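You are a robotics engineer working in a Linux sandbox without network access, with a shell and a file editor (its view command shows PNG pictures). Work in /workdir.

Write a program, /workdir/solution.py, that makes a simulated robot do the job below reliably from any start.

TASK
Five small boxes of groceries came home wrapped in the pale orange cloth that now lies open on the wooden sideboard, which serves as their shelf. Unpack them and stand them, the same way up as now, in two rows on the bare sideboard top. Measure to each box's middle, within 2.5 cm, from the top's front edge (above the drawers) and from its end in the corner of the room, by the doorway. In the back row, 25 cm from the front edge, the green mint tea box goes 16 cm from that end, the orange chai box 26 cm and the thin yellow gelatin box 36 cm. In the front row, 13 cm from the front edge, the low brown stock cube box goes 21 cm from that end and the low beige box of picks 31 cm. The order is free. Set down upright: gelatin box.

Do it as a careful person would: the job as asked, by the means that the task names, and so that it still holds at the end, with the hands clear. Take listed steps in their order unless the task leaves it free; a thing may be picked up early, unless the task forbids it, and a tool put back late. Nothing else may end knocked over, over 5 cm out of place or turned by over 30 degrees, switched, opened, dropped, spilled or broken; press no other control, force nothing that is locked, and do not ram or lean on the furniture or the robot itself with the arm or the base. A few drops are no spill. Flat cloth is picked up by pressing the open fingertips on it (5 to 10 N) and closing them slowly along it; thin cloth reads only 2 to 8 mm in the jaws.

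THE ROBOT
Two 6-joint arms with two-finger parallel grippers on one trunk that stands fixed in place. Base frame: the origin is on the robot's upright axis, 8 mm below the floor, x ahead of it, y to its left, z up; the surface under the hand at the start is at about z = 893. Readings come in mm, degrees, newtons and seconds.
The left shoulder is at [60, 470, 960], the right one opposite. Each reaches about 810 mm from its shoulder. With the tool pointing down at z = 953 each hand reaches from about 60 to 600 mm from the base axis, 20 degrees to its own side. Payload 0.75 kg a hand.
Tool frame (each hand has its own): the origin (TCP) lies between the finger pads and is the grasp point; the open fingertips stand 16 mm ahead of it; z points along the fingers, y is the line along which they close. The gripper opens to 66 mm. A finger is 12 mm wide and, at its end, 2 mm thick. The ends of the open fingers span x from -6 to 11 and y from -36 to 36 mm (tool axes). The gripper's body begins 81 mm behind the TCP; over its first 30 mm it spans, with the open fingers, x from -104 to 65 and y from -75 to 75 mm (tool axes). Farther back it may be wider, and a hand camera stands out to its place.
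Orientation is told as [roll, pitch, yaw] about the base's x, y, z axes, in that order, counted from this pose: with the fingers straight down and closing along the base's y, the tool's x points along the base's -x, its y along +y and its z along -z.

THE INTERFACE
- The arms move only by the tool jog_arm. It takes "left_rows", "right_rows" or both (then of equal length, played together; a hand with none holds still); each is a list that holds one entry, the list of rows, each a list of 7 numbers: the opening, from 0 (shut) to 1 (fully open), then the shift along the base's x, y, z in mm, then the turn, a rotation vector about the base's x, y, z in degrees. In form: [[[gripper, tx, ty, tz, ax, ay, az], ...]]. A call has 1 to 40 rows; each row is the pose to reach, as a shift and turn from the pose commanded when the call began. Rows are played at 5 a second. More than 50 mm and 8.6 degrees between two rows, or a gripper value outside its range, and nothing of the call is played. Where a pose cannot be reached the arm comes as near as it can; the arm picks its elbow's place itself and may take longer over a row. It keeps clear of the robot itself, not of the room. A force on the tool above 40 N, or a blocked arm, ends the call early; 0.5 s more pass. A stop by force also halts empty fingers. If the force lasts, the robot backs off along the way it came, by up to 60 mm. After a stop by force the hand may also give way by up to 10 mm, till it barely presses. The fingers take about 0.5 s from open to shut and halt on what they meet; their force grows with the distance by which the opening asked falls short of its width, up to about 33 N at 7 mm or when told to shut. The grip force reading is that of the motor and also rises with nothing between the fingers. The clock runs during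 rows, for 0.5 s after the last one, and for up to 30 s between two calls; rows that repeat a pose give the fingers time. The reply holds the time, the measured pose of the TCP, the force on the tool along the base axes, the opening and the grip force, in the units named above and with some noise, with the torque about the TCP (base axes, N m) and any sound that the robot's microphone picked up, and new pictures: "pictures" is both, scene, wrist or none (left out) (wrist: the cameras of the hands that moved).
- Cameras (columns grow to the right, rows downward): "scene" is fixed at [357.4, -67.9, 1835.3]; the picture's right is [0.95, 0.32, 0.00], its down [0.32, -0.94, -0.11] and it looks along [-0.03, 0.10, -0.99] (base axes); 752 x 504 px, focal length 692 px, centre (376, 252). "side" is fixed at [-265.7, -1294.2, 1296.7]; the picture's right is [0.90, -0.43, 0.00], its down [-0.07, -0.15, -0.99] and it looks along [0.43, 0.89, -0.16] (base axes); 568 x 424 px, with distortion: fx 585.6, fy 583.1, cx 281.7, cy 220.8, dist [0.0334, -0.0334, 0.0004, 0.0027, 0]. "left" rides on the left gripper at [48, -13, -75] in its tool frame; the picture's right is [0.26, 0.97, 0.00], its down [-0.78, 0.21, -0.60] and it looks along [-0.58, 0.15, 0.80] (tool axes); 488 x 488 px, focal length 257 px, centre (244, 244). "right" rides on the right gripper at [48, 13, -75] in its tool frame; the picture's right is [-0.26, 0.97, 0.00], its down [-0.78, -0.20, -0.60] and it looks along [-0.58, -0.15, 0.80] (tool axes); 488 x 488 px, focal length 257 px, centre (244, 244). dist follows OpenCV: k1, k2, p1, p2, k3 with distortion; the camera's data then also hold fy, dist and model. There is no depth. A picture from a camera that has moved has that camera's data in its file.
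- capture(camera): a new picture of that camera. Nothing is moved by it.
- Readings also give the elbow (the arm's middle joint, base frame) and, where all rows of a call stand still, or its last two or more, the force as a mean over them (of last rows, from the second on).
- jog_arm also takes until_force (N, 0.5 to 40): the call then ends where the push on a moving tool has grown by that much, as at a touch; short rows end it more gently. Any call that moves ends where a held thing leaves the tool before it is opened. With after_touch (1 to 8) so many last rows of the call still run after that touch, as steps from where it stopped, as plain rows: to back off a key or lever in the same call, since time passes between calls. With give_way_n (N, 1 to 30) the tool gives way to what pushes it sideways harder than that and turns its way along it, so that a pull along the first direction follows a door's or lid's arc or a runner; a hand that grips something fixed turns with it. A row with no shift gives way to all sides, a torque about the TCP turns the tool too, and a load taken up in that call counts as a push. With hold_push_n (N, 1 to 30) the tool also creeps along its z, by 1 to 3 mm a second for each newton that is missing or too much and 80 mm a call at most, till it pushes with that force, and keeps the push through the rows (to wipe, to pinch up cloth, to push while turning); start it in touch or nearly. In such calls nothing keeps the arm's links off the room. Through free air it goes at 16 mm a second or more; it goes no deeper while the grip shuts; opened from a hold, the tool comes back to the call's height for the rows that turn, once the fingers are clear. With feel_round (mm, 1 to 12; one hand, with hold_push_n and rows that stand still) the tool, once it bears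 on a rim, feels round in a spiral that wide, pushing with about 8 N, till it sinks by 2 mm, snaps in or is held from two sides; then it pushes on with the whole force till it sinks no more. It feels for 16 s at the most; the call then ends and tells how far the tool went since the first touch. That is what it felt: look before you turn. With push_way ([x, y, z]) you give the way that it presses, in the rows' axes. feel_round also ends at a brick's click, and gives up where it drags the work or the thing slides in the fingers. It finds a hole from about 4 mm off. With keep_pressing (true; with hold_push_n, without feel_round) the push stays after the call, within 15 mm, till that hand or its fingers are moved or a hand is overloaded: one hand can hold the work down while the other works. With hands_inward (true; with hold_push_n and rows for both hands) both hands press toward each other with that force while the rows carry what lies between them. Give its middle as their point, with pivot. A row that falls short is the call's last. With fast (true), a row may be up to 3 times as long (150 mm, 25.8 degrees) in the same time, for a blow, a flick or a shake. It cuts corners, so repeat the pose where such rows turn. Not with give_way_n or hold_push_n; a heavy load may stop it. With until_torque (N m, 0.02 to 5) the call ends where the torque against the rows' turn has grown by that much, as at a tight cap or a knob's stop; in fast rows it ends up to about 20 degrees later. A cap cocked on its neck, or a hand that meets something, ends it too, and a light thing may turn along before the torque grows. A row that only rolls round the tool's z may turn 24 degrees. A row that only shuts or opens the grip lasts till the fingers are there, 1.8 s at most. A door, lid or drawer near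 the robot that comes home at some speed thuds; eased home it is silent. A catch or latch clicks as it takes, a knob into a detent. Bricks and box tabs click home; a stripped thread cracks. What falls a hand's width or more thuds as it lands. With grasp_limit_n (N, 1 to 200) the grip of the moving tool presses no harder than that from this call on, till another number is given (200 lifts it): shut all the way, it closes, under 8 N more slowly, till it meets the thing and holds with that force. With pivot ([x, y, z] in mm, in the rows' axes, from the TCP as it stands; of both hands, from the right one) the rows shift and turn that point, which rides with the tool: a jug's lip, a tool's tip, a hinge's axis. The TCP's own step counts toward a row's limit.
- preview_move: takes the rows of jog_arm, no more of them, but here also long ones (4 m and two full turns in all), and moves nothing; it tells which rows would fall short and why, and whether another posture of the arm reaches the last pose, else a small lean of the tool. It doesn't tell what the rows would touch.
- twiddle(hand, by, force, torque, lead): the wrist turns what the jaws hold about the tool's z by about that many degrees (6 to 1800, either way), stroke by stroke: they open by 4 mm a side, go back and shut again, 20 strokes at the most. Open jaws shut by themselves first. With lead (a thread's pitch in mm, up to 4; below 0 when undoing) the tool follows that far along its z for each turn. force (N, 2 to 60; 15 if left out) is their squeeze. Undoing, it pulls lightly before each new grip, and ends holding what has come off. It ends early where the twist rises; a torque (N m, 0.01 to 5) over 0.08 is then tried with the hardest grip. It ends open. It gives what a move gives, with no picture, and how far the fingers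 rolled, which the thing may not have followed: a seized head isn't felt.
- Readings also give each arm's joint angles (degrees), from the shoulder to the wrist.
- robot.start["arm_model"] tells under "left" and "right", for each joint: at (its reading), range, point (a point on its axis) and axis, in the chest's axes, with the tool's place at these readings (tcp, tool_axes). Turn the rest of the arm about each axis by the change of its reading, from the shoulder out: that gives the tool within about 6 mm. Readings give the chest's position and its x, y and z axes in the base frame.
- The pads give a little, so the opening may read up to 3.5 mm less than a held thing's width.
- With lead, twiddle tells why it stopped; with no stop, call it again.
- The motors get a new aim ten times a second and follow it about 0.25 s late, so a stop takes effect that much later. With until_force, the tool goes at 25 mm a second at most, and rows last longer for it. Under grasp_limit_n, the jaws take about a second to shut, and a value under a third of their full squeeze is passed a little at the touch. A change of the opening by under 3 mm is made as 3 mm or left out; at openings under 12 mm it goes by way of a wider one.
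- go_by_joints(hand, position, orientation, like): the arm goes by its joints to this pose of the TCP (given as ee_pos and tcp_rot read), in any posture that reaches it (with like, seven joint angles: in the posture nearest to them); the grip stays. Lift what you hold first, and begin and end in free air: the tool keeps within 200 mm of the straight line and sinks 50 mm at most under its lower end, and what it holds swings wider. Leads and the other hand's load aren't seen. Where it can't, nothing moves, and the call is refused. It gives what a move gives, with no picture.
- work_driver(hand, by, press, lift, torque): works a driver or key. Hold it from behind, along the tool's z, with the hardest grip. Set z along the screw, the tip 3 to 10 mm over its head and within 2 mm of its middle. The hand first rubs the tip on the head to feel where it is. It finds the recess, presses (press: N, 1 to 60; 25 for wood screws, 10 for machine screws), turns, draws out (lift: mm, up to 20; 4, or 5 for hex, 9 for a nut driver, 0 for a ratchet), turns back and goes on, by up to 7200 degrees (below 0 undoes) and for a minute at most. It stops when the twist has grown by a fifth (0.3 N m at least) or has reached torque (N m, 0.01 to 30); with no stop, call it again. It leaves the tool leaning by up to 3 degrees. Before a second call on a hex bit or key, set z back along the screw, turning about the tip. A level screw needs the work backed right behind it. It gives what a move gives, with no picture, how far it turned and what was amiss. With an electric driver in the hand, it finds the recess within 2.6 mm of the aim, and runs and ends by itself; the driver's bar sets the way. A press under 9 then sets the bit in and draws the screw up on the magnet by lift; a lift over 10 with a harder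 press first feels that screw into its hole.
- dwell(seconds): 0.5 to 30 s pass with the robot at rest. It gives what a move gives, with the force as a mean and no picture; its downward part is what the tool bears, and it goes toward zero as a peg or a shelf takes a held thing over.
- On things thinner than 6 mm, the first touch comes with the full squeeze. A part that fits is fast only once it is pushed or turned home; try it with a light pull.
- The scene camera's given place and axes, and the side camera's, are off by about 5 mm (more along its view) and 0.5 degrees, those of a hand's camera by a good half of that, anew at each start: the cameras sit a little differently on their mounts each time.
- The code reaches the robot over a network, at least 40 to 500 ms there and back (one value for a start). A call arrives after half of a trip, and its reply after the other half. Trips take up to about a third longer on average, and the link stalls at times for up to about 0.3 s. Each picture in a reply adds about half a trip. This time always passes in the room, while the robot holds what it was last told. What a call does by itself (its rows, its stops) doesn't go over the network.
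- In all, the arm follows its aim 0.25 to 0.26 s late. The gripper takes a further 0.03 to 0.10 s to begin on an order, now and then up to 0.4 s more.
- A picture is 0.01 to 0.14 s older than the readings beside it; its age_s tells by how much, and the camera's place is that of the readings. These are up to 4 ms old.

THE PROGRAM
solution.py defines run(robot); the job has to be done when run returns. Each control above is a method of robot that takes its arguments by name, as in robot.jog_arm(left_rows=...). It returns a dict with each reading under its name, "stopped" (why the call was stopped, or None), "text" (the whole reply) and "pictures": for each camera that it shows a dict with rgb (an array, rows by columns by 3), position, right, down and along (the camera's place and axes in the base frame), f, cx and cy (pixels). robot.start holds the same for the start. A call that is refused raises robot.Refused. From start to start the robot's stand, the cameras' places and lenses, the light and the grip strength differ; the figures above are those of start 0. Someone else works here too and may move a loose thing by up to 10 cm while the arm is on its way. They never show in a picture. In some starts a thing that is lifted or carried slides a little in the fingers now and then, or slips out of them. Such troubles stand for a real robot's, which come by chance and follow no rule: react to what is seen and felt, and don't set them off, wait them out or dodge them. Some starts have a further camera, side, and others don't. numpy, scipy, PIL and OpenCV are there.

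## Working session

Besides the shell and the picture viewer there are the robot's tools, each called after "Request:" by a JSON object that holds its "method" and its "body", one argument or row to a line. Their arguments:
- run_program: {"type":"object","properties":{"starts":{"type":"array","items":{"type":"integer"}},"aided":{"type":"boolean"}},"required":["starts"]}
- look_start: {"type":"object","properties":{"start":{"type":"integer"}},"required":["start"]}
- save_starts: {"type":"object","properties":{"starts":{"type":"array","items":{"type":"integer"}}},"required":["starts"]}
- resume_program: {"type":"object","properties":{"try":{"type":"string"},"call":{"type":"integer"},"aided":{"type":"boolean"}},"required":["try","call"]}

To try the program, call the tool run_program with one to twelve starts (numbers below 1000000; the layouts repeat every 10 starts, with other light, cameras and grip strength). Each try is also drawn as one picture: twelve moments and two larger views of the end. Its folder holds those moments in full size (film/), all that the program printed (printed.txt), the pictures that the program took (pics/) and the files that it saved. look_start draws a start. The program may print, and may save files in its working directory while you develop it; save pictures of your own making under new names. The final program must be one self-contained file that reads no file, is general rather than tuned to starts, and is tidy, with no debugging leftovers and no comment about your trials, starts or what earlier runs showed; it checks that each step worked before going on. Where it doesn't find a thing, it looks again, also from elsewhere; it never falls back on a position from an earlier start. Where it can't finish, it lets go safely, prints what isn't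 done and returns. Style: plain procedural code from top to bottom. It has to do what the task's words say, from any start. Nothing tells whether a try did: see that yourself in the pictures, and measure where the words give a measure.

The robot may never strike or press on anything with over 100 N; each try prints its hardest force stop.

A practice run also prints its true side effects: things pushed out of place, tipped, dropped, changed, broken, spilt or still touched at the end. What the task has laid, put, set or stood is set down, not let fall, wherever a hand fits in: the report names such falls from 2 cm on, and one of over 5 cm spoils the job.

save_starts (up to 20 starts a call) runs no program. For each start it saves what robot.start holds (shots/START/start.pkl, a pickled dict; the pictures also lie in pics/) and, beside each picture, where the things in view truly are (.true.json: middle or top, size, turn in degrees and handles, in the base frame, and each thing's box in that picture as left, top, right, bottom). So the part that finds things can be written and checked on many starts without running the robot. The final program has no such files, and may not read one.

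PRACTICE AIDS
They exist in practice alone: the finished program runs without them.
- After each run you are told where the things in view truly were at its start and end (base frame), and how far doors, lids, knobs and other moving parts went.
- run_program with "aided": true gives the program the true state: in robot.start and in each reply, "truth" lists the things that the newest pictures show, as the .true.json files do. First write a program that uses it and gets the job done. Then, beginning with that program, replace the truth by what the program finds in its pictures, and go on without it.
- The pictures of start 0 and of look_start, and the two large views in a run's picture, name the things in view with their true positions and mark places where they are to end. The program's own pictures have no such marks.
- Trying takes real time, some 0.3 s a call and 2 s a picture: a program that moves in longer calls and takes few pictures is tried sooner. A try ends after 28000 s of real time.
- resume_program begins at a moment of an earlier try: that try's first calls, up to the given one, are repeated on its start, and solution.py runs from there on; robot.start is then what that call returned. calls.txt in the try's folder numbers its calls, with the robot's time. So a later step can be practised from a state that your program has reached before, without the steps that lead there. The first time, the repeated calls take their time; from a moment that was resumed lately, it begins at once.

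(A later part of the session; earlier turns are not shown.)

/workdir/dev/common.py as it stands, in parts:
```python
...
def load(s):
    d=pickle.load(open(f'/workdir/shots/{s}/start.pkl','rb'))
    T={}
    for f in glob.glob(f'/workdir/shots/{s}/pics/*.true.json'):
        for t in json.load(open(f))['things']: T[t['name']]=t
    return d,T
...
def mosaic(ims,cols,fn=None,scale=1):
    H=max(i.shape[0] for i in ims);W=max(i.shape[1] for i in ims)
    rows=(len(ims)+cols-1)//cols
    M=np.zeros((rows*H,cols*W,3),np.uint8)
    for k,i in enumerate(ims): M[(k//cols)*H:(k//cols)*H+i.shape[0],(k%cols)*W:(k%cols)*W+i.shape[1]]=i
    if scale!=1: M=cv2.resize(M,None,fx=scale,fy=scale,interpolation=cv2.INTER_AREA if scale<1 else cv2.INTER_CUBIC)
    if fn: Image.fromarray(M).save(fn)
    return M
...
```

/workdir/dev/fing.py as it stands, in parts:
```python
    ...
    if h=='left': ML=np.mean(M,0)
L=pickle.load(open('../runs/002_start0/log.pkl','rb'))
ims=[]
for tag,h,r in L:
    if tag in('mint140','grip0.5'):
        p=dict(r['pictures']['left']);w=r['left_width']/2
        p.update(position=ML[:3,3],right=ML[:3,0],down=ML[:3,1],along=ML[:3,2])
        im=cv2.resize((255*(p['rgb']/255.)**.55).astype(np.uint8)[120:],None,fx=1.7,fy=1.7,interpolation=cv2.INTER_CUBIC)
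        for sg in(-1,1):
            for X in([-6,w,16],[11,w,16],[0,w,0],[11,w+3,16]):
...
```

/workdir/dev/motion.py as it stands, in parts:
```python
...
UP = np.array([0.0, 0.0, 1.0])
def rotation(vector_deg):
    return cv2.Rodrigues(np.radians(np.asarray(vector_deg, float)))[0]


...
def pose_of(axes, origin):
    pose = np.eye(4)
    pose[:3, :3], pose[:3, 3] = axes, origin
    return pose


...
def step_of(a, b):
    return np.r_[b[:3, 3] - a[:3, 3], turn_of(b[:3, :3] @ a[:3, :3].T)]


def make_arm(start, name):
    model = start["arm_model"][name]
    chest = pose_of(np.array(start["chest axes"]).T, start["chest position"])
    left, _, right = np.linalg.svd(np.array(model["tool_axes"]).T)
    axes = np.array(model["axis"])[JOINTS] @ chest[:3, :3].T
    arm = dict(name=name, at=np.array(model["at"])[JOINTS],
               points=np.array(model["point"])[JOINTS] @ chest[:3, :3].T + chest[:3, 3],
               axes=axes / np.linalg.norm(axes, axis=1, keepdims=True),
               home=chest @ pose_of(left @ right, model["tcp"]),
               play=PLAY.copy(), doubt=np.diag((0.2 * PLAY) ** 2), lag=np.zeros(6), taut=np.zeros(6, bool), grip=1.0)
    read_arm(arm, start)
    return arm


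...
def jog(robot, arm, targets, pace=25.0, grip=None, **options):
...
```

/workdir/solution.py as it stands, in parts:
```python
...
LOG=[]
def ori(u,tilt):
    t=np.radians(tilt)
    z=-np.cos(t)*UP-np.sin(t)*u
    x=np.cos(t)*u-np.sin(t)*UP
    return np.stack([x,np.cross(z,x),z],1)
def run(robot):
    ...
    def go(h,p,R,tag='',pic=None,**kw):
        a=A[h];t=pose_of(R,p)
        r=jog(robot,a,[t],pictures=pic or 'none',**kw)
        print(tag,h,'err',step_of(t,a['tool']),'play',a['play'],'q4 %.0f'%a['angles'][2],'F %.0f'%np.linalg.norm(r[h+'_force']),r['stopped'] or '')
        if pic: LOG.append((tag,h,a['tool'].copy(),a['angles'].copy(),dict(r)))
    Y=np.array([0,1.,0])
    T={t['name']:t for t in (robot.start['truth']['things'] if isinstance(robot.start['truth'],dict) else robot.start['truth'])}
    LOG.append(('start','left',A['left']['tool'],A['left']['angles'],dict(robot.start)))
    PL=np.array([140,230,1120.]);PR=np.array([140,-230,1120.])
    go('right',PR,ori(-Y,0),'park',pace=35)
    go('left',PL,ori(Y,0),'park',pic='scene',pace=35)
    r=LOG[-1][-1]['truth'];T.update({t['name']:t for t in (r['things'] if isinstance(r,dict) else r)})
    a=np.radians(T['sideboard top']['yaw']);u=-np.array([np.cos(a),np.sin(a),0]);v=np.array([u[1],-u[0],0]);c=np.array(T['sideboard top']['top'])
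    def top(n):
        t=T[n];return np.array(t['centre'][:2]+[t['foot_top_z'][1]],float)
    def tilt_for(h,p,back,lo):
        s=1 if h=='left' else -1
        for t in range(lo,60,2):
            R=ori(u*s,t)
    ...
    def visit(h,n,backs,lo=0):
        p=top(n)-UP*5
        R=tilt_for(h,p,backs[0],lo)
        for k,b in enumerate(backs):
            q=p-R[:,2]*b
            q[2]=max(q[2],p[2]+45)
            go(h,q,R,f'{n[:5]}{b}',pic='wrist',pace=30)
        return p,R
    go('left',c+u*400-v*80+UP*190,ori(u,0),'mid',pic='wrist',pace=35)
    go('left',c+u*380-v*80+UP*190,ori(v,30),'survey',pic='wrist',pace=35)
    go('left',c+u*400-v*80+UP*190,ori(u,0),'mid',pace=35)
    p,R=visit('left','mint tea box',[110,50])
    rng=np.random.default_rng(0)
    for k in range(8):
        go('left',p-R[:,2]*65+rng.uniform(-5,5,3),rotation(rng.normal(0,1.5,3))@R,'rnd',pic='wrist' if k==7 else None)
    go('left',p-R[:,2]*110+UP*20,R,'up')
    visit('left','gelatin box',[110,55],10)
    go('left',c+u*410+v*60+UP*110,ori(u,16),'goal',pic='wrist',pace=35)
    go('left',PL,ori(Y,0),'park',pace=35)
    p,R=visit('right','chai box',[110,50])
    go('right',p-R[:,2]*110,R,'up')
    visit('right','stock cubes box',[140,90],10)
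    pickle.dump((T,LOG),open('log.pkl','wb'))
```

View /workdir/v/a.png

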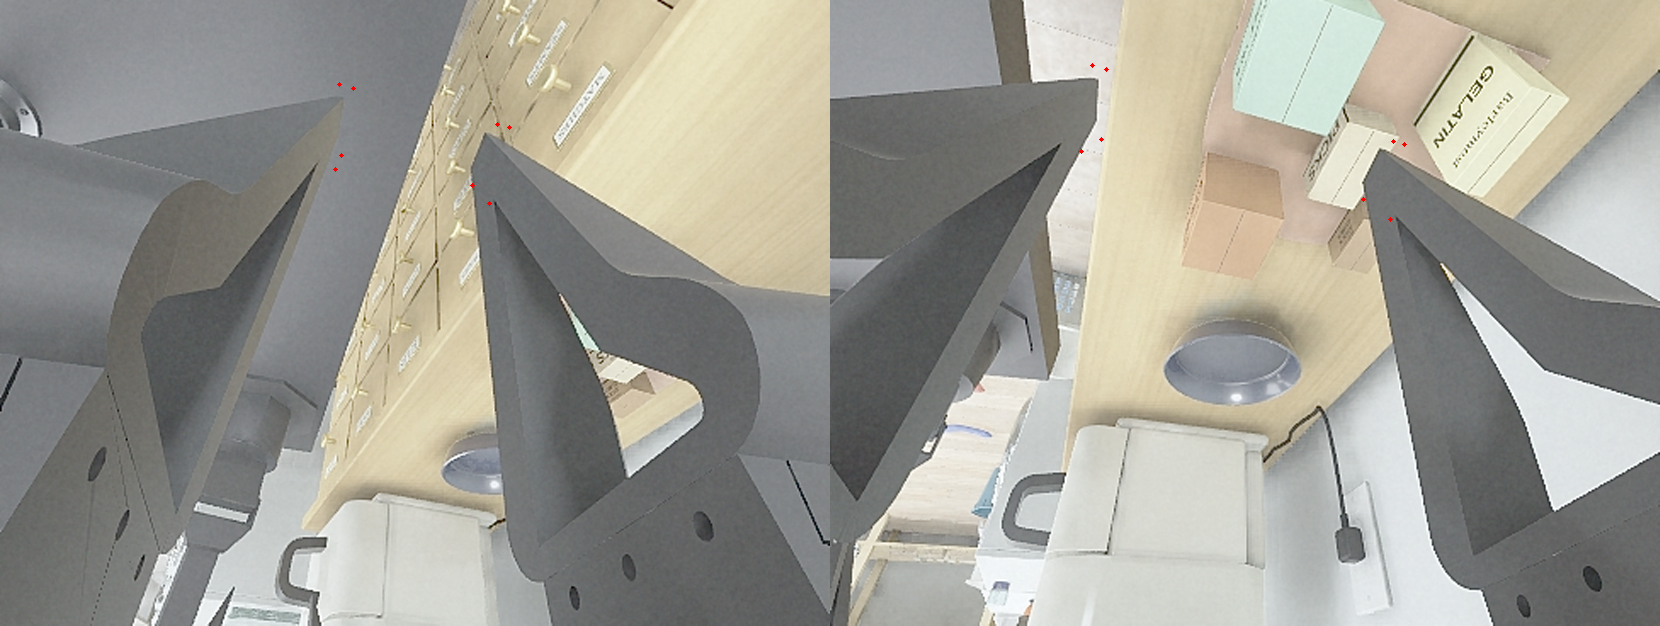

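```bash
cd /workdir/dev; cat > vision.py <<'E'
from motion import *
from scipy import ndimage

BINS = 12
STEP, SEAM = 0, 1
LOCKED = np.full(6, 1e-3)


def carry(pose, points):
    return points @ pose[:3, :3].T + pose[:3, 3]


def nudged(pose, step):
    return pose_of(rotation(step[3:]) @ pose[:3, :3], pose[:3, 3] + step[:3])


def camera_of(picture):
    left, _, right = np.linalg.svd(np.array([picture["right"], picture["down"], picture["along"]]).T)
    return pose_of(left @ right, picture["position"])


def view_of(picture):
    red, green, blue = cv2.split(np.log(picture["rgb"].astype(np.float32) + 15))
    light = (red + green + blue) / 3
    colour = cv2.merge([light, 2.0 * (red - green), 1.2 * (green - blue)])
    rows, columns = np.mgrid[-7:8, -7:8]
    steps, seams = [], []
    for angle in np.arange(BINS) * np.pi / BINS:
        across = columns * np.cos(angle) + rows * np.sin(angle)
        along = rows * np.cos(angle) - columns * np.sin(angle)
        bell = np.exp(-across ** 2 / 2 - along ** 2 / 18)
        slope, dip = across * bell, (across ** 2 - (across ** 2 * bell).sum() / bell.sum()) * bell
        steps.append(np.linalg.norm(cv2.filter2D(colour, -1, 2 * slope / np.abs(slope).sum()), axis=2))
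        seams.append(np.maximum(cv2.filter2D(light, -1, 2 * dip / np.abs(dip).sum()), 0))
    raw = np.array(steps + seams)
    peaks = np.maximum(raw - np.array([cv2.GaussianBlur(layer, (0, 0), 4) for layer in raw]), 0)
    half = np.repeat([0.05, 0.025], BINS).astype(np.float32)[:, None, None]
    return dict(raw=raw, edges=peaks / (peaks + half), colour=colour, f=picture["f"],
                centre=np.array([picture["cx"], picture["cy"]]) - 0.5, free=np.ones(light.shape, bool))


def pixels(view, camera, points):
    local = (points - camera[:3, 3]) @ camera[:3, :3]
    return view["centre"] + view["f"] * local[..., :2] / np.maximum(local[..., 2:], 1.0)


def in_sight(view, spots):
    height, width = view["free"].shape
    x, y = np.moveaxis(np.rint(spots).astype(int), -1, 0)
    inside = (x > 3) & (y > 3) & (x < width - 4) & (y < height - 4)
    return inside & view["free"][np.clip(y, 0, height - 1), np.clip(x, 0, width - 1)]


def line_marks(first, last, count, kind=STEP, weight=1.0):
    first, last = np.array(first, float), np.array(last, float)
    points = first + np.outer(np.linspace(0.1, 0.9, count), last - first)
    return np.c_[points, np.tile(np.r_[(last - first) / np.linalg.norm(last - first), kind, weight], (count, 1))]


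def box_marks(size, pose, eye, count=8):
    half, eye = np.array(size) / 2, (eye - pose[:3, 3]) @ pose[:3, :3]
    marks = []
    for along in range(3):
        a, b = [axis for axis in range(3) if axis != along]
        for sign_a, sign_b in ((1, 1), (1, -1), (-1, 1), (-1, -1)):
            facing = [sign * eye[axis] - half[axis] for sign, axis in ((sign_a, a), (sign_b, b))]
            if max(facing) > 0:
                middle, reach = np.zeros(3), np.eye(3)[along] * half[along]
                middle[a], middle[b] = sign_a * half[a], sign_b * half[b]
                weight = 0.5 if min(facing) > 0 or middle[2] < 0 else 1.0
                marks.append(line_marks(middle - reach, middle + reach, count, STEP, weight))
    if eye[2] > half[2] + 5:
        marks.append(line_marks(half * [-1, 0, 1], half * [1, 0, 1], count, SEAM, 1.5))
    return np.vstack(marks)


def hidden_by(box, eye, points):
    eye, rays = (eye - box["pose"][:3, 3]) @ box["pose"][:3, :3], (points - eye) @ box["pose"][:3, :3]
    half = np.array(box["size"]) / 2 + 1
    ends = np.array([-half - eye, half - eye])[:, None] / np.where(np.abs(rays) < 1e-6, 1e-6, rays)
    enter, leave = ends.min(0).max(1), ends.max(0).min(1)
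    return (enter < leave) & (enter < 1) & (leave > 0)


def gather(bodies, eye, count=8):
    """Rows of (point, direction, kind, weight, index of body) for the edges that the eye can see."""
    found = []
    for index, body in enumerate(bodies):
        marks = box_marks(body["size"], body["pose"], eye, count) if "size" in body else body["marks"]
        marks = np.c_[carry(body["pose"], marks[:, :3]), marks[:, 3:6] @ body["pose"][:3, :3].T, marks[:, 6:],
                      np.full(len(marks), index)]
        for other in bodies:
            if other is not body and "size" in other:
                marks = marks[~hidden_by(other, eye, marks[:, :3])]
        found.append(marks)
    return np.vstack(found)


def draw_marks(view, camera, marks):
    """Where the marks fall in the picture, their normals there and the edge layer that answers to each."""
    spots = pixels(view, camera, marks[..., :3])
    along = pixels(view, camera, marks[..., :3] + marks[..., 3:6]) - spots
    angle = np.arctan2(along[..., 0], -along[..., 1])
    layer = np.rint(angle * BINS / np.pi).astype(int) % BINS + BINS * marks[..., 6].astype(int)
    return spots, np.stack([np.cos(angle), np.sin(angle)], -1), layer


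def seek_edges(view, spots, normals, layer, radius):
    offsets = np.arange(-radius - 1, radius + 1.1, 0.5)
    probes = spots[:, None] + offsets[:, None] * normals[:, None]
    where = [np.repeat(layer[:, None], len(offsets), 1), probes[..., 1], probes[..., 0]]
    raw = ndimage.gaussian_filter1d(ndimage.map_coordinates(view["raw"], where, order=1, mode="nearest"), 1.0, axis=1)
    edges = ndimage.map_coordinates(view["edges"], where, order=1)[:, 1:-1]
    low, mid, high = raw[:, :-2], raw[:, 1:-1], raw[:, 2:]
    merit = edges * ((mid >= low) & (mid > high)) * np.exp(-(offsets[1:-1] / radius) ** 2)
    pick = np.arange(len(spots)), merit.argmax(1)
    fine = 0.25 * (high - low)[pick] / np.maximum((2 * mid - low - high)[pick], 1e-6)
    return offsets[1:-1][pick[1]] + np.clip(fine, -0.5, 0.5), edges[pick] * (merit[pick] > 0)


def fit_edges(view, camera, bodies, radii, count=8):
    """Moves the camera and the bodies, each within its spread about its expected pose, onto the picture's edges."""
    things = [dict(thing) for thing in bodies + [camera]]
    bodies, camera = things[:-1], things[-1]
    firmness = 1 / np.concatenate([thing["spread"] for thing in things]) ** 2
    for radius in radii:
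        marks = gather(bodies, camera["pose"][:3, 3], count)
        spots, normals, layer = draw_marks(view, camera["pose"], marks)
        seen = in_sight(view, spots)
        marks, spots, normals, layer = marks[seen], spots[seen], normals[seen], layer[seen]
        miss, strength = seek_edges(view, spots, normals, layer, radius)
        owner, axes = marks[:, 8].astype(int), camera["pose"][:3, :3]
        depth = (marks[:, :3] - camera["pose"][:3, 3]) @ axes[:, 2]
        pull = np.c_[normals * view["f"], -((spots - view["centre"]) * normals).sum(1)] / depth[:, None] @ axes.T
        jacobian = np.zeros((len(marks), len(things), 6))
        for index, thing in enumerate(things):
            share = -np.ones(len(marks)) if thing is camera else 1.0 * (owner == index)
            twist = np.radians(np.cross(marks[:, :3] - thing["pose"][:3, 3], pull))
            jacobian[:, index] = np.c_[pull, twist] * share[:, None]
        jacobian = jacobian.reshape(len(marks), 6 * len(things))
        away = np.concatenate([step_of(thing["expected"], thing["pose"]) for thing in things])
        change = np.zeros(len(away))
        for scale in (1.0, 0.5, 0.35):
            weight = marks[:, 7] * strength / (1 + ((miss - jacobian @ change) / (scale * radius)) ** 2) ** 2 * 4 / count
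            normal = jacobian.T * weight @ jacobian + np.diag(firmness)
            change = np.linalg.solve(normal, jacobian.T @ (weight * miss) - firmness * away)
        for thing, step in zip(things, change.reshape(-1, 6)):
            thing["pose"] = nudged(thing["pose"], step)
    match = marks[:, 7] * strength * np.exp(-((miss - jacobian @ change) / 1.5) ** 2)
    for index, body in enumerate(bodies):
        body["shown"] = marks[owner == index, 7].sum() / count
        body["match"] = match[owner == index].sum() / count / max(body["shown"], 1e-6)
    camera["score"] = (match - 0.25 * marks[:, 7]).sum() / count - 0.05 * (firmness * (away + change) ** 2).sum()
    camera["cov"] = np.linalg.inv(normal)
    camera["dbg"] = spots, normals, miss, strength
    return camera, bodies


def thing_at(pose, spread, **more):
    return dict(more, pose=pose, expected=pose, spread=np.array(spread, float))


def find_camera(view, camera, bodies, reach):
    """Finds a hand camera's pose among known bodies: slides trial projections over the picture, refines the best."""
    pad = reach // 2
    coarse = np.array([cv2.GaussianBlur(cv2.dilate(layer, np.ones((3, 3))), (0, 0), 2) for layer in view["edges"]])
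    coarse = (coarse - coarse[:, view["free"]].mean(1)[:, None, None]) * view["free"]
    coarse = np.pad(coarse[:, ::2, ::2], ((0, 0), (2 * pad, 2 * pad), (2 * pad, 2 * pad)))
    windows = np.lib.stride_tricks.sliding_window_view(coarse, (2 * pad + 1, 2 * pad + 1), (1, 2))
    marks = gather(bodies, camera["pose"][:3, 3], 4)
    random = np.random.default_rng(0)
    trials = []
    for _ in range(3 * reach):
        pose = nudged(camera["pose"], random.normal(0, 0.8, 6) * camera["spread"])
        spots, _, layer = draw_marks(view, pose, marks)
        x, y = np.rint(spots / 2).astype(int).T + pad
        near = (x >= 0) & (y >= 0) & (x < windows.shape[2]) & (y < windows.shape[1])
        votes = np.tensordot(marks[near, 7].astype(np.float32), windows[layer[near], y[near], x[near]], 1)
        down, right = np.array(np.unravel_index(votes.argmax(), votes.shape)) * 2 - 2 * pad
        middle = np.median(spots[near], 0) - view["centre"] if near.any() else np.zeros(2)
        old, new = np.r_[middle, view["f"]], np.r_[middle + [right, down], view["f"]]
        pan = np.cross(new, old) / np.linalg.norm(old) / np.linalg.norm(new)
        trials.append((votes.max(), nudged(pose, np.r_[0, 0, 0, pose[:3, :3] @ np.degrees(pan)])))
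    trials.sort(key=lambda trial: -trial[0])
    fixed = [dict(body, spread=LOCKED) for body in bodies]
    poses = [camera["pose"]] + [pose for _, pose in trials[:7]]
    best = max((fit_edges(view, dict(camera, pose=pose), fixed, (10, 7, 5, 4, 3), 5)[0] for pose in poses),
               key=lambda trial: trial["score"])
    return fit_edges(view, best, bodies, (6, 5, 4, 3, 2.5, 2))
E
cat > fingfit.py <<'E'
from common import *
from vision import *
from scipy.optimize import least_squares
np.set_printoptions(precision=2,suppress=True,linewidth=200)
# model: far base C, tip A(-x), tip B(+x), outer O
def verts(x,w,sg):
    V=np.array([[x[0],w,-40],[x[1],w,x[2]],[x[3],w,x[4]],[x[5],w+x[6],x[7]],[x[8],w+x[9],-15]])
    return V*[1,sg,1]
def marks(x,w):
    m=[]
    for sg in(-1,1):
        V=verts(x,w,sg);m+=[line_marks(V[0],V[1],8),line_marks(V[1],V[2],5),line_marks(V[3],V[4],8)]
    return np.vstack(m)
x=np.array([-14,-4,14,7,14,7,1.5,14,14,18.])
data=[]
for s in range(20):
    d,T=load(s)
    for h in('left','right'):
        a=make_arm(d,h);p=d['pictures'][h];data.append((h,view_of(p),np.linalg.inv(a['tool'])@camera_of(p),p['rgb']))
        data[-1][1]['raw']=data[-1][1]['raw'][:12].copy();data[-1][1]['edges']=data[-1][1]['edges'][:12].copy()
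cams=[d[2] for d in data]
for it in range(6):
    obs=[]
    for k,(h,v,M,rgb) in enumerate(data):
        b=thing_at(np.eye(4),LOCKED,marks=marks(x,32.95))
        c=dict(thing_at(M,[2.5,2.5,2.5,.3,.3,.3]),pose=cams[k])
        c,bs=(find_camera(v,c,[b],20) if it<2 else fit_edges(v,c,[b],(6,4,3)))
        cams[k]=c['pose'];m=b['marks'];sp,n,l=draw_marks(v,c['pose'],m);mi,st=seek_edges(v,sp,n,l,12 if it<2 else 3)
        obs.append((sp+n*mi[:,None],n,st*in_sight(v,sp),bs[0]['match']))
    def res(z):
        m=marks(z[:10],32.95);r=[]
        for k,(h,v,M,rgb) in enumerate(data):
            st=z[10+6*k:16+6*k];sp,n,l=draw_marks(v,nudged(M,st),m)
            r+=[((obs[k][0]-sp)*n).sum(1)*obs[k][2],st/[2,2,2,.3,.3,.3]*.5]
        return np.concatenate(r+[(z[:10]-x)*.3])
    z=np.r_[x,np.concatenate([step_of(d[2],c) for d,c in zip(data,cams)])]
    N=len(marks(x,33))+6;S=np.zeros((N*len(data)+10,len(z)),bool);S[:,:10]=1
    for k in range(len(data)): S[N*k:N*k+N,10+6*k:16+6*k]=1
    o=least_squares(res,z,loss='soft_l1',f_scale=.5,jac_sparsity=S,max_nfev=25,diff_step=None)
    x=o.x[:10];st=o.x[10:].reshape(-1,6);cams=[nudged(d[2],s) for d,s in zip(data,st)]
    print(x,np.sqrt(np.mean(o.fun**2)),'match',np.min([q[3] for q in obs]),'L',st[0::2].mean(0),'R',st[1::2].mean(0),st.std(0))
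ims=[]
for k in range(0,12,2):
    k+=k//2%2
    h,v,M,rgb=data[k];im=rgb.copy()
    for q in draw_marks(v,cams[k],marks(x,32.95))[0]: cv2.circle(im,tuple((q*16).astype(int)),16,(255,0,0),-1,cv2.LINE_AA,4)
    ims.append(im[140:400])
mosaic(ims,3,'../v/a.png')
E
time python3 fingfit.py
```

```text
[-10.69  -1.19  15.39   6.93  15.87  10.18  -2.1   14.14  17.68   4.95] 1.0408203361095993 match 0.3568290162337401 L [-0.34  1.8   0.4   1.54 -0.    0.11] R [-0.17 -0.64 -0.45 -1.34  0.03 -0.  ] [1.76 1.74 2.62 1.49 0.28 0.18]
[-10.37  -0.89  15.9    6.93  15.96  10.47  -2.3   14.17  18.02   5.03] 0.6494366122379381 match 0.3805731898937917 L [-0.08  1.82  0.54  1.56  0.    0.11] R [ 0.14 -0.93 -0.25 -1.47  0.   -0.08] [1.84 1.76 2.66 1.55 0.19 0.17]
[-10.34  -0.79  15.93   6.93  15.97  10.59  -2.46  14.16  18.09   5.09] 0.4452839124593939 match 0.4877217958901835 L [-0.02  1.76  0.56  1.53  0.01  0.09] R [ 0.2  -0.87 -0.23 -1.44  0.01 -0.07] [1.83 1.75 2.67 1.52 0.2  0.15]
[-10.33  -0.77  15.93   6.93  15.98  10.64  -2.58  14.14  18.09   5.14] 0.4437429384440071 match 0.4886406048956646 L [-0.01  1.76  0.56  1.53  0.01  0.09] R [ 0.22 -0.85 -0.23 -1.43  0.01 -0.06] [1.82 1.75 2.67 1.51 0.21 0.15]
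[-10.33  -0.77  15.93   6.93  15.97  10.64  -2.59  14.14  18.1    5.14] 0.44386366015044787 match 0.4880690627205069 L [-0.01  1.76  0.56  1.53  0.01  0.09] R [ 0.22 -0.85 -0.23 -1.43  0.01 -0.06] [1.82 1.75 2.67 1.51 0.21 0.15]
[-10.33  -0.77  15.93   6.93  15.97  10.64  -2.59  14.14  18.1    5.14] 0.44385429312248736 match 0.4879392167205001 L [-0.01  1.76  0.56  1.53  0.01  0.09] R [ 0.22 -0.85 -0.23 -1.43  0.01 -0.06] [1.82 1.75 2.67 1.51 0.21 0.15]
real	0m40.739s
user	0m37.514s
sys	0m2.179s
```

View /workdir/v/a.png

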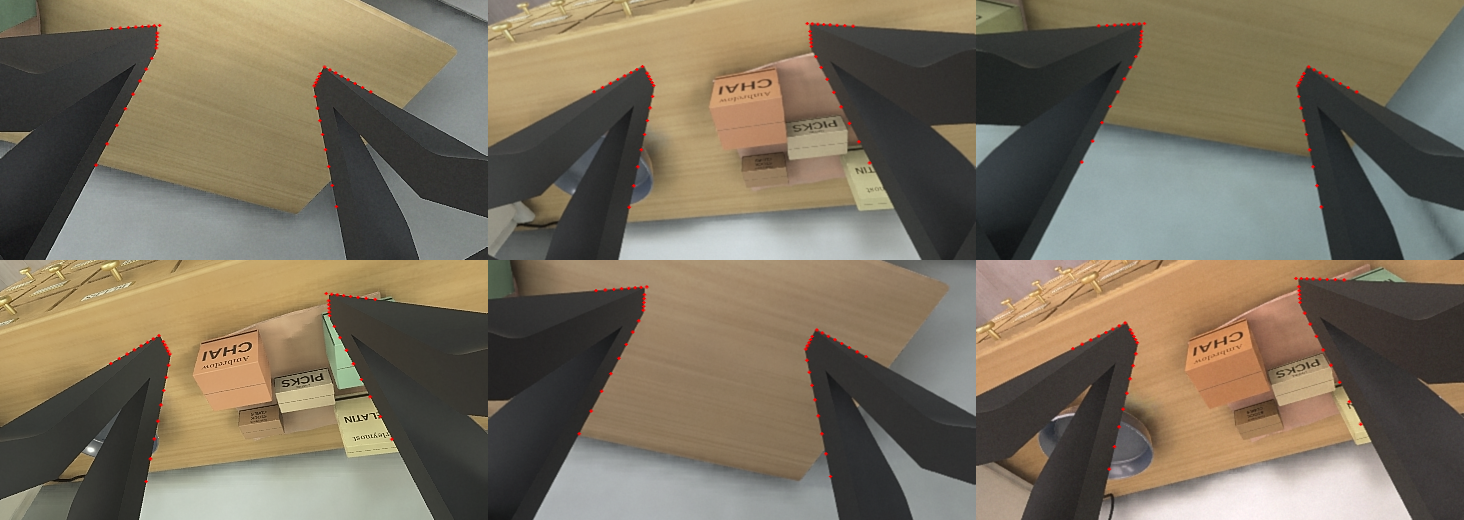

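```bash
cd /workdir/dev; python3 - <<'E'
s=open('fingfit.py').read()
s=s.replace("[[x[0],w,-40],[x[1],w,x[2]],[x[3],w,x[4]],[x[5],w+x[6],x[7]],[x[8],w+x[9],-15]]","[[x[0],w+x[10],-40],[x[1],w+x[11],x[2]],[x[3],w+x[12],x[4]],[x[5],w+x[6],8],[x[8],w+x[9],-15]]")
s=s.replace("x=np.array([-14,-4,14,7,14,7,1.5,14,14,18.])","x=np.array([-10.3,-.8,15.9,6.9,16,12,-.5,0,18,5,1,0,0])")
s=s.replace("z[:10]","z[:13]").replace("10+6*k","13+6*k").replace("16+6*k","19+6*k").replace("+10,len","+13,len").replace("S[:,:10]","S[:,:13]").replace("o.x[:10]","o.x[:13]").replace("o.x[10:]","o.x[13:]").replace("(z[:13]-x)*.3","(z[:13]-x)*.05")
s=s.replace("        for k,(h,v,M,rgb) in enumerate(data):\n            st=","        for k,(h,v,M,rgb) in enumerate(data):\n            st=")
s+='''
L=pickle.load(open('../runs/002_start0/log.pkl','rb'))
for tag,h,r in L:
    if tag in('mint140','chai40','grip0.5','grip0','grip1','gel45','mint28','stock50'):
        k=0 if h=='left' else 1
        w=r[h+'_width']/2;v=view_of(r['pictures'][h]);b=thing_at(np.eye(4),LOCKED,marks=marks(x,w))
        c,bs=find_camera(v,thing_at(data[k][2],[2.5,2.5,2.5,.3,.3,.3]),[b],20);print(tag,w,step_of(data[k][2],c['pose']),bs[0]['match'])
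'''
open('fingfit.py','w').write(s)
E
time python3 fingfit.py
```

```text
[-10.21   5.48   3.75   7.67   3.85  12.88  -3.56   0.    17.78   5.69   0.07  -4.23  -4.19] 0.5631095684740404 match 0.5082320512618553 L [-0.01  0.67  0.59 -0.01 -0.01 -0.07] R [ 0.13 -0.02 -0.28 -0.07  0.06  0.03] [1.82 1.32 2.38 0.28 0.24 0.19]
[-8.34  6.6   1.43  7.8   1.5  13.18 -4.84  0.   18.17  4.37 -0.89 -5.   -5.02] 0.3785414301137611 match 0.824087685757148 L [ 0.01  1.02  0.56 -0.03 -0.01 -0.03] R [ 0.21 -0.2  -0.29  0.01  0.01  0.03] [1.85 1.36 2.28 0.18 0.13 0.15]
[-7.79  6.89  0.75  7.84  0.84 13.36 -5.62  0.   18.28  3.98 -1.18 -5.2  -5.25] 0.18055192224369612 match 0.8046393542604013 L [ 0.01  1.1   0.54 -0.04 -0.01 -0.02] R [ 0.21 -0.29 -0.32  0.01  0.01  0.03] [1.84 1.39 2.26 0.17 0.12 0.15]
[-7.7   6.81  0.31  7.88  0.68 13.38 -5.74  0.   18.24  4.15 -1.22 -5.2  -5.28] 0.1859894238594583 match 0.7937312561543496 L [ 0.    1.13  0.53 -0.04 -0.   -0.01] R [ 0.22 -0.31 -0.31  0.01  0.    0.02] [1.85 1.41 2.22 0.17 0.12 0.14]
[-7.66  6.76  0.06  7.91  0.58 13.41 -5.82  0.   18.29  3.97 -1.24 -5.19 -5.31] 0.18417458502544715 match 0.7940567979879448 L [ 0.    1.13  0.54 -0.04 -0.   -0.02] R [ 0.22 -0.31 -0.32  0.01  0.01  0.03] [1.84 1.4  2.24 0.18 0.12 0.15]
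[-7.63  6.76 -0.03  7.93  0.54 13.41 -5.84  0.   18.29  3.97 -1.26 -5.2  -5.33] 0.18685209833718425 match 0.7943109128681763 L [ 0.    1.13  0.54 -0.04 -0.   -0.02] R [ 0.22 -0.32 -0.31  0.01  0.01  0.03] [1.84 1.4  2.24 0.18 0.12 0.15]
grip0.5 16.5 [ 0.62  0.83 -0.21 -0.08  0.03  0.01] 0.4431127045722424
grip0 0.0 [ 1.32 -3.5   1.17  0.06  0.03  0.04] 0.4102181943041184
grip1 32.8 [ 1.14  3.03 -1.38 -0.17 -0.01  0.03] 0.8278404013111533
mint140 32.8 [ 1.12  3.1  -1.39 -0.14  0.    0.04] 0.8384019663767955
mint28 32.8 [ 1.16  3.07 -1.35 -0.17 -0.02  0.04] 0.8600229865440047
gel45 32.8 [ 1.17  3.07 -1.41 -0.16 -0.01  0.05] 0.8415226719919631
chai40 32.95 [ 1.39  0.99  1.27 -0.06  0.08 -0.03] 0.7962837037273184
chai40 32.95 [ 1.39  0.98  1.32 -0.08  0.07 -0.03] 0.7995875196005041
stock50 32.95 [ 1.36  1.01  1.37 -0.1   0.04  0.02] 0.8227305579616374
real	0m46.997s
user	0m44.686s
sys	0m1.907s
```

```bash
cd /workdir
python3 - <<'E'
s=open('solution.py').read()
s=s.replace("        print(tag,h,'err'","        print(file=OUT,*(tag,h,'err'").replace("r['stopped'] or '')","r['stopped'] or ''))")
s=s.replace("LOG=[]","LOG=[];OUT=open('out.txt','w',buffering=1)")
s=s.replace("go('left',PL,ori(Y,0),'park',pic='scene',pace=35)","go('left',[90,230,1120.],ori(np.array([-1.,0,0]),0),'park',pic='scene',pace=35)")
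a=s.index("    go('left',c+u*400-v*80+UP*190,ori(u,0),'mid',pic");b=s.index("    p,R=visit('left','mint tea box'")
s=s[:a]+'''    go('left',c+u*330-v*30+UP*220,ori(-u,-25),'survey',pic='wrist',pace=35)
    go('left',c+u*400-v*80+UP*190,ori(-v,0),'mid',pace=35)
    go('left',c+u*400-v*80+UP*190,ori(u,0),'mid',pic='wrist',pace=35)
    def fingers(h):
        t=A[h]['tool'].copy()
        for g in (.7,.4,.15,1):
            r=jog(robot,A[h],[t]*3,grip=g,pictures='wrist');LOG.append((f'g{g}',h,A[h]['tool'].copy(),A[h]['angles'].copy(),dict(r)))
    fingers('left')
'''+s[b:]
a=s.index("    rng=np");b=s.index("    go('left',p-R[:,2]*110+UP*20")
s=s[:a]+s[b:]
s=s.replace("    go('right',p-R[:,2]*110,R,'up')\n","    go('right',p-R[:,2]*110,R,'up');fingers('right')\n")
open('solution.py','w').write(s)
E
```

```text
(no output)
```

Request:
{"method": "run_program", "body": {
  "starts": [11,12,17,18],
  "aided": true
}}

```text
start 11: the program ran to its end; ended at 44 s after 25 calls; force stops 0; side effects: none; picture: runs/007_start11/film.png
truly, at the start (base frame, mm): mint tea box middle [413.0, 55.0, 922.0], turned 88.0 degrees; sideboard top top [478.0, -150.0, 886.0], turned -92.0 degrees; chai box middle [408.0, -85.0, 922.0], turned 88.0 degrees; gelatin box middle [533.0, 50.0, 931.0], turned 88.0 degrees; stock cubes box middle [528.0, -90.0, 907.0], turned 88.0 degrees; picks box middle [481.0, -18.0, 907.0], turned 88.0 degrees; microfibre cloth middle [481.0, -18.0, 889.0], its own corners [[589.0, -121.0, 889.0], [585.0, 84.0, 891.0], [379.0, 80.0, 889.0], [383.0, -124.0, 889.0]], 100% lying open; batteries drawer middle [429.0, -41.0, 753.0], slid to 0.0 (shut 0.0, open 260.0); key dish middle [471.0, -320.0, 905.0], turned 88.0 degrees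; bulbs drawer middle [421.0, -255.0, 753.0], slid to 0.0 (shut 0.0, open 260.0); matches drawer middle [437.0, 174.0, 753.0], slid to 0.0 (shut 0.0, open 260.0); tealights drawer middle [446.0, 388.0, 753.0], slid to 0.0 (shut 0.0, open 260.0)
truly, at the end (base frame, mm): mint tea box middle [413.0, 55.0, 922.0], turned 88.0 degrees; sideboard top top [478.0, -150.0, 886.0], turned -92.0 degrees; chai box middle [408.0, -85.0, 922.0], turned 88.0 degrees; gelatin box middle [533.0, 50.0, 931.0], turned 88.0 degrees; stock cubes box middle [528.0, -90.0, 907.0], turned 88.0 degrees; picks box middle [481.0, -18.0, 907.0], turned 88.0 degrees; microfibre cloth middle [481.0, -18.0, 889.0], its own corners [[589.0, -121.0, 889.0], [585.0, 84.0, 891.0], [379.0, 80.0, 889.0], [383.0, -124.0, 889.0]], 100% lying open; key dish middle [471.0, -320.0, 905.0], turned 88.0 degrees; batteries drawer middle [429.0, -41.0, 753.0], slid to 0.0 (shut 0.0, open 260.0); bulbs drawer middle [421.0, -255.0, 753.0], slid to 0.0 (shut 0.0, open 260.0); air fryer plug middle [645.0, -437.0, 1051.0], turned -92.0 degrees; matches drawer middle [437.0, 174.0, 753.0], slid to 0.0 (shut 0.0, open 260.0); air fryer cord middle [626.0, -519.0, 916.0]; pegs drawer middle [429.0, -41.0, 603.0], slid to 0.0 (shut 0.0, open 260.0); buttons drawer middle [421.0, -255.0, 603.0], slid to 0.0 (shut 0.0, open 260.0); pencils drawer middle [412.0, -470.0, 753.0], slid to 0.0 (shut 0.0, open 260.0)
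truly, parts that move: batteries drawer slides from 0 (shut) to 260 (open) mm: 0 at the start, 0 to 0 on the way, 0 at the end; bulbs drawer slides from 0 (shut) to 260 (open) mm: 0 at the start, 0 to 0 on the way, 0 at the end; matches drawer slides from 0 (shut) to 260 (open) mm: 0 at the start, 0 to 0 on the way, 0 at the end; tealights drawer slides from 0 (shut) to 260 (open) mm: 0 at the start, 0 to 0 on the way, 0 at the end; air fryer temperature dial turns from 0 (shut) to 270 (open) degrees: 0 at the start, 0 to 0 on the way, 0 at the end; pegs drawer slides from 0 (shut) to 260 (open) mm: 0 at the start, 0 to 0 on the way, 0 at the end; stamps drawer slides from 0 (shut) to 260 (open) mm: 0 at the start, 0 to 0 on the way, 0 at the end; buttons drawer slides from 0 (shut) to 260 (open) mm: 0 at the start, 0 to 0 on the way, 0 at the end

start 12: the program ran to its end; ended at 45 s after 25 calls; force stops 0; side effects: none; picture: runs/007_start12/film.png
truly, at the start (base frame, mm): mint tea box middle [376.0, 85.0, 923.0], turned 92.0 degrees; sideboard top top [456.0, -114.0, 888.0], turned -88.0 degrees; chai box middle [381.0, -55.0, 923.0], turned 92.0 degrees; gelatin box middle [496.0, 90.0, 933.0], turned 92.0 degrees; stock cubes box middle [501.0, -50.0, 908.0], turned 92.0 degrees; picks box middle [448.0, 18.0, 908.0], turned 92.0 degrees; air fryer temperature dial middle [306.0, -585.0, 1118.0], turned to 0.0 degrees (shut 0.0, open 270.0); air fryer timer dial middle [310.0, -675.0, 1118.0], turned to 0.0 degrees (shut 0.0, open 270.0); air fryer middle [457.0, -624.0, 1043.0], turned -88.0 degrees; air fryer basket middle [377.0, -627.0, 976.0], slid to 0.0 (shut 0.0, open 195.0); key dish middle [462.0, -284.0, 906.0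], turned 92.0 degrees; air fryer plug middle [645.0, -387.0, 1053.0], turned -88.0 degrees; microfibre cloth middle [448.0, 18.0, 891.0], its own corners [[564.0, -76.0, 891.0], [544.0, 128.0, 892.0], [339.0, 108.0, 891.0], [359.0, -95.0, 891.0]], 100% lying open; air fryer cord middle [631.0, -470.0, 917.0]; matches drawer middle [391.0, 206.0, 754.0], slid to 0.0 (shut 0.0, open 260.0); pencils drawer middle [415.0, -438.0, 754.0], slid to 0.0 (shut 0.0, open 260.0)
truly, at the end (base frame, mm): mint tea box middle [376.0, 85.0, 923.0], turned 92.0 degrees; sideboard top top [456.0, -114.0, 888.0], turned -88.0 degrees; chai box middle [381.0, -55.0, 923.0], turned 92.0 degrees; gelatin box middle [496.0, 90.0, 933.0], turned 92.0 degrees; stock cubes box middle [501.0, -50.0, 908.0], turned 92.0 degrees; picks box middle [448.0, 18.0, 908.0], turned 92.0 degrees; microfibre cloth middle [448.0, 18.0, 891.0], its own corners [[564.0, -76.0, 891.0], [544.0, 128.0, 892.0], [339.0, 108.0, 891.0], [359.0, -95.0, 891.0]], 100% lying open; key dish middle [462.0, -284.0, 906.0], turned 92.0 degrees; batteries drawer middle [399.0, -9.0, 754.0], slid to 0.0 (shut 0.0, open 260.0); bulbs drawer middle [407.0, -223.0, 754.0], slid to 0.0 (shut 0.0, open 260.0); air fryer plug middle [645.0, -387.0, 1053.0], turned -88.0 degrees; matches drawer middle [391.0, 206.0, 754.0], slid to 0.0 (shut 0.0, open 260.0); air fryer cord middle [631.0, -470.0, 917.0]; pegs drawer middle [399.0, -9.0, 605.0], slid to 0.0 (shut 0.0, open 260.0); buttons drawer middle [407.0, -223.0, 605.0], slid to 0.0 (shut 0.0, open 260.0); pencils drawer middle [415.0, -438.0, 754.0], slid to 0.0 (shut 0.0, open 260.0)
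truly, parts that move: air fryer temperature dial turns from 0 (shut) to 270 (open) degrees: 0 at the start, 0 to 0 on the way, 0 at the end; air fryer timer dial turns from 0 (shut) to 270 (open) degrees: 0 at the start, 0 to 0 on the way, 0 at the end; air fryer basket slides from 0 (shut) to 195 (open) mm: 0 at the start, 0 to 0 on the way, 0 at the end; matches drawer slides from 0 (shut) to 260 (open) mm: 0 at the start, 0 to 0 on the way, 0 at the end; pencils drawer slides from 0 (shut) to 260 (open) mm: 0 at the start, 0 to 0 on the way, 0 at the end; bulbs drawer slides from 0 (shut) to 260 (open) mm: 0 at the start, 0 to 0 on the way, 0 at the end; tealights drawer slides from 0 (shut) to 260 (open) mm: 0 at the start, 0 to 0 on the way, 0 at the end; batteries drawer slides from 0 (shut) to 260 (open) mm: 0 at the start, 0 to 0 on the way, 0 at the end

start 17: the program ran to its end; ended at 46 s after 25 calls; force stops 0; side effects: none; picture: runs/007_start17/film.png
truly, at the start (base frame, mm): mint tea box middle [381.0, 112.0, 916.0], turned 96.0 degrees; sideboard top top [475.0, -82.0, 881.0], turned -84.0 degrees; chai box middle [396.0, -28.0, 916.0], turned 96.0 degrees; gelatin box middle [501.0, 124.0, 925.0], turned 96.0 degrees; stock cubes box middle [515.0, -15.0, 901.0], turned 96.0 degrees; picks box middle [458.0, 49.0, 901.0], turned 96.0 degrees; air fryer temperature dial middle [358.0, -562.0, 1111.0], turned to 0.0 degrees (shut 0.0, open 270.0); air fryer basket middle [431.0, -599.0, 969.0], slid to 0.0 (shut 0.0, open 195.0); air fryer middle [511.0, -591.0, 1036.0], turned -84.0 degrees; key dish middle [493.0, -251.0, 899.0], turned 96.0 degrees; tealights drawer middle [365.0, 446.0, 747.0], slid to 0.0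 (shut 0.0, open 260.0); air fryer plug middle [682.0, -341.0, 1046.0], turned -84.0 degrees; matches drawer middle [388.0, 233.0, 747.0], slid to 0.0 (shut 0.0, open 260.0); pencils drawer middle [456.0, -408.0, 747.0], slid to 0.0 (shut 0.0, open 260.0); microfibre cloth middle [458.0, 49.0, 883.0], its own corners [[580.0, -37.0, 884.0], [547.0, 165.0, 885.0], [343.0, 132.0, 883.0], [377.0, -70.0, 883.0]], 100% lying open
truly, at the end (base frame, mm): mint tea box middle [381.0, 112.0, 916.0], turned 96.0 degrees; sideboard top top [475.0, -82.0, 881.0], turned -84.0 degrees; chai box middle [396.0, -28.0, 916.0], turned 96.0 degrees; gelatin box middle [501.0, 124.0, 925.0], turned 96.0 degrees; stock cubes box middle [515.0, -15.0, 901.0], turned 96.0 degrees; picks box middle [458.0, 49.0, 901.0], turned 96.0 degrees; microfibre cloth middle [458.0, 49.0, 883.0], its own corners [[580.0, -37.0, 884.0], [547.0, 165.0, 885.0], [343.0, 132.0, 883.0], [377.0, -70.0, 883.0]], 100% lying open; key dish middle [493.0, -251.0, 899.0], turned 96.0 degrees; bulbs drawer middle [433.0, -194.0, 747.0], slid to 0.0 (shut 0.0, open 260.0); batteries drawer middle [410.0, 19.0, 747.0], slid to 0.0 (shut 0.0, open 260.0); air fryer plug middle [682.0, -341.0, 1046.0], turned -84.0 degrees; air fryer cord middle [674.0, -425.0, 910.0]; pencils drawer middle [456.0, -408.0, 747.0], slid to 0.0 (shut 0.0, open 260.0); matches drawer middle [388.0, 233.0, 747.0], slid to 0.0 (shut 0.0, open 260.0); buttons drawer middle [433.0, -194.0, 597.0], slid to 0.0 (shut 0.0, open 260.0); pegs drawer middle [410.0, 19.0, 597.0], slid to 0.0 (shut 0.0, open 260.0)
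truly, parts that move: air fryer temperature dial turns from 0 (shut) to 270 (open) degrees: 0 at the start, 0 to 0 on the way, 0 at the end; air fryer basket slides from 0 (shut) to 195 (open) mm: 0 at the start, 0 to 0 on the way, 0 at the end; tealights drawer slides from 0 (shut) to 260 (open) mm: 0 at the start, 0 to 0 on the way, 0 at the end; matches drawer slides from 0 (shut) to 260 (open) mm: 0 at the start, 0 to 0 on the way, 0 at the end; pencils drawer slides from 0 (shut) to 260 (open) mm: 0 at the start, 0 to 0 on the way, 0 at the end; batteries drawer slides from 0 (shut) to 260 (open) mm: 0 at the start, 0 to 0 on the way, 0 at the end; bulbs drawer slides from 0 (shut) to 260 (open) mm: 0 at the start, 0 to 0 on the way, 0 at the end; pegs drawer slides from 0 (shut) to 260 (open) mm: 0 at the start, 0 to 0 on the way, 0 at the end

start 18: the program ran to its end; ended at 50 s after 25 calls; force stops 0; side effects: none; picture: runs/007_start18/film.png
truly, at the start (base frame, mm): mint tea box middle [374.0, 94.0, 922.0], turned 93.0 degrees; sideboard top top [456.0, -105.0, 887.0], turned -87.0 degrees; chai box middle [381.0, -46.0, 922.0], turned 93.0 degrees; gelatin box middle [494.0, 99.0, 932.0], turned 93.0 degrees; stock cubes box middle [500.0, -41.0, 907.0], turned 93.0 degrees; picks box middle [447.0, 27.0, 907.0], turned 93.0 degrees; microfibre cloth middle [447.0, 27.0, 890.0], its own corners [[564.0, -66.0, 890.0], [542.0, 138.0, 891.0], [337.0, 116.0, 890.0], [359.0, -87.0, 890.0]], 100% lying open; batteries drawer middle [398.0, 0.0, 753.0], slid to 0.0 (shut 0.0, open 260.0); key dish middle [464.0, -275.0, 905.0], turned 93.0 degrees; matches drawer middle [387.0, 214.0, 753.0], slid to 0.0 (shut 0.0, open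 260.0); tealights drawer middle [377.0, 429.0, 753.0], slid to 0.0 (shut 0.0, open 260.0); bulbs drawer middle [408.0, -214.0, 753.0], slid to 0.0 (shut 0.0, open 260.0)
truly, at the end (base frame, mm): mint tea box middle [374.0, 94.0, 922.0], turned 93.0 degrees; sideboard top top [456.0, -105.0, 887.0], turned -87.0 degrees; chai box middle [381.0, -46.0, 922.0], turned 93.0 degrees; gelatin box middle [494.0, 99.0, 932.0], turned 93.0 degrees; stock cubes box middle [500.0, -41.0, 907.0], turned 93.0 degrees; picks box middle [447.0, 27.0, 907.0], turned 93.0 degrees; microfibre cloth middle [447.0, 27.0, 890.0], its own corners [[564.0, -66.0, 890.0], [542.0, 138.0, 891.0], [337.0, 116.0, 890.0], [359.0, -87.0, 890.0]], 100% lying open; key dish middle [464.0, -275.0, 905.0], turned 93.0 degrees; air fryer plug middle [648.0, -376.0, 1052.0], turned -87.0 degrees; air fryer cord middle [635.0, -459.0, 916.0]
truly, parts that move: batteries drawer slides from 0 (shut) to 260 (open) mm: 0 at the start, 0 to 0 on the way, 0 at the end; matches drawer slides from 0 (shut) to 260 (open) mm: 0 at the start, 0 to 0 on the way, 0 at the end; tealights drawer slides from 0 (shut) to 260 (open) mm: 0 at the start, 0 to 0 on the way, 0 at the end; bulbs drawer slides from 0 (shut) to 260 (open) mm: 0 at the start, 0 to 0 on the way, 0 at the end; pegs drawer slides from 0 (shut) to 260 (open) mm: 0 at the start, 0 to 0 on the way, 0 at the end; stamps drawer slides from 0 (shut) to 260 (open) mm: 0 at the start, 0 to 0 on the way, 0 at the end; air fryer temperature dial turns from 0 (shut) to 270 (open) degrees: 0 at the start, 0 to 0 on the way, 0 at the end
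```

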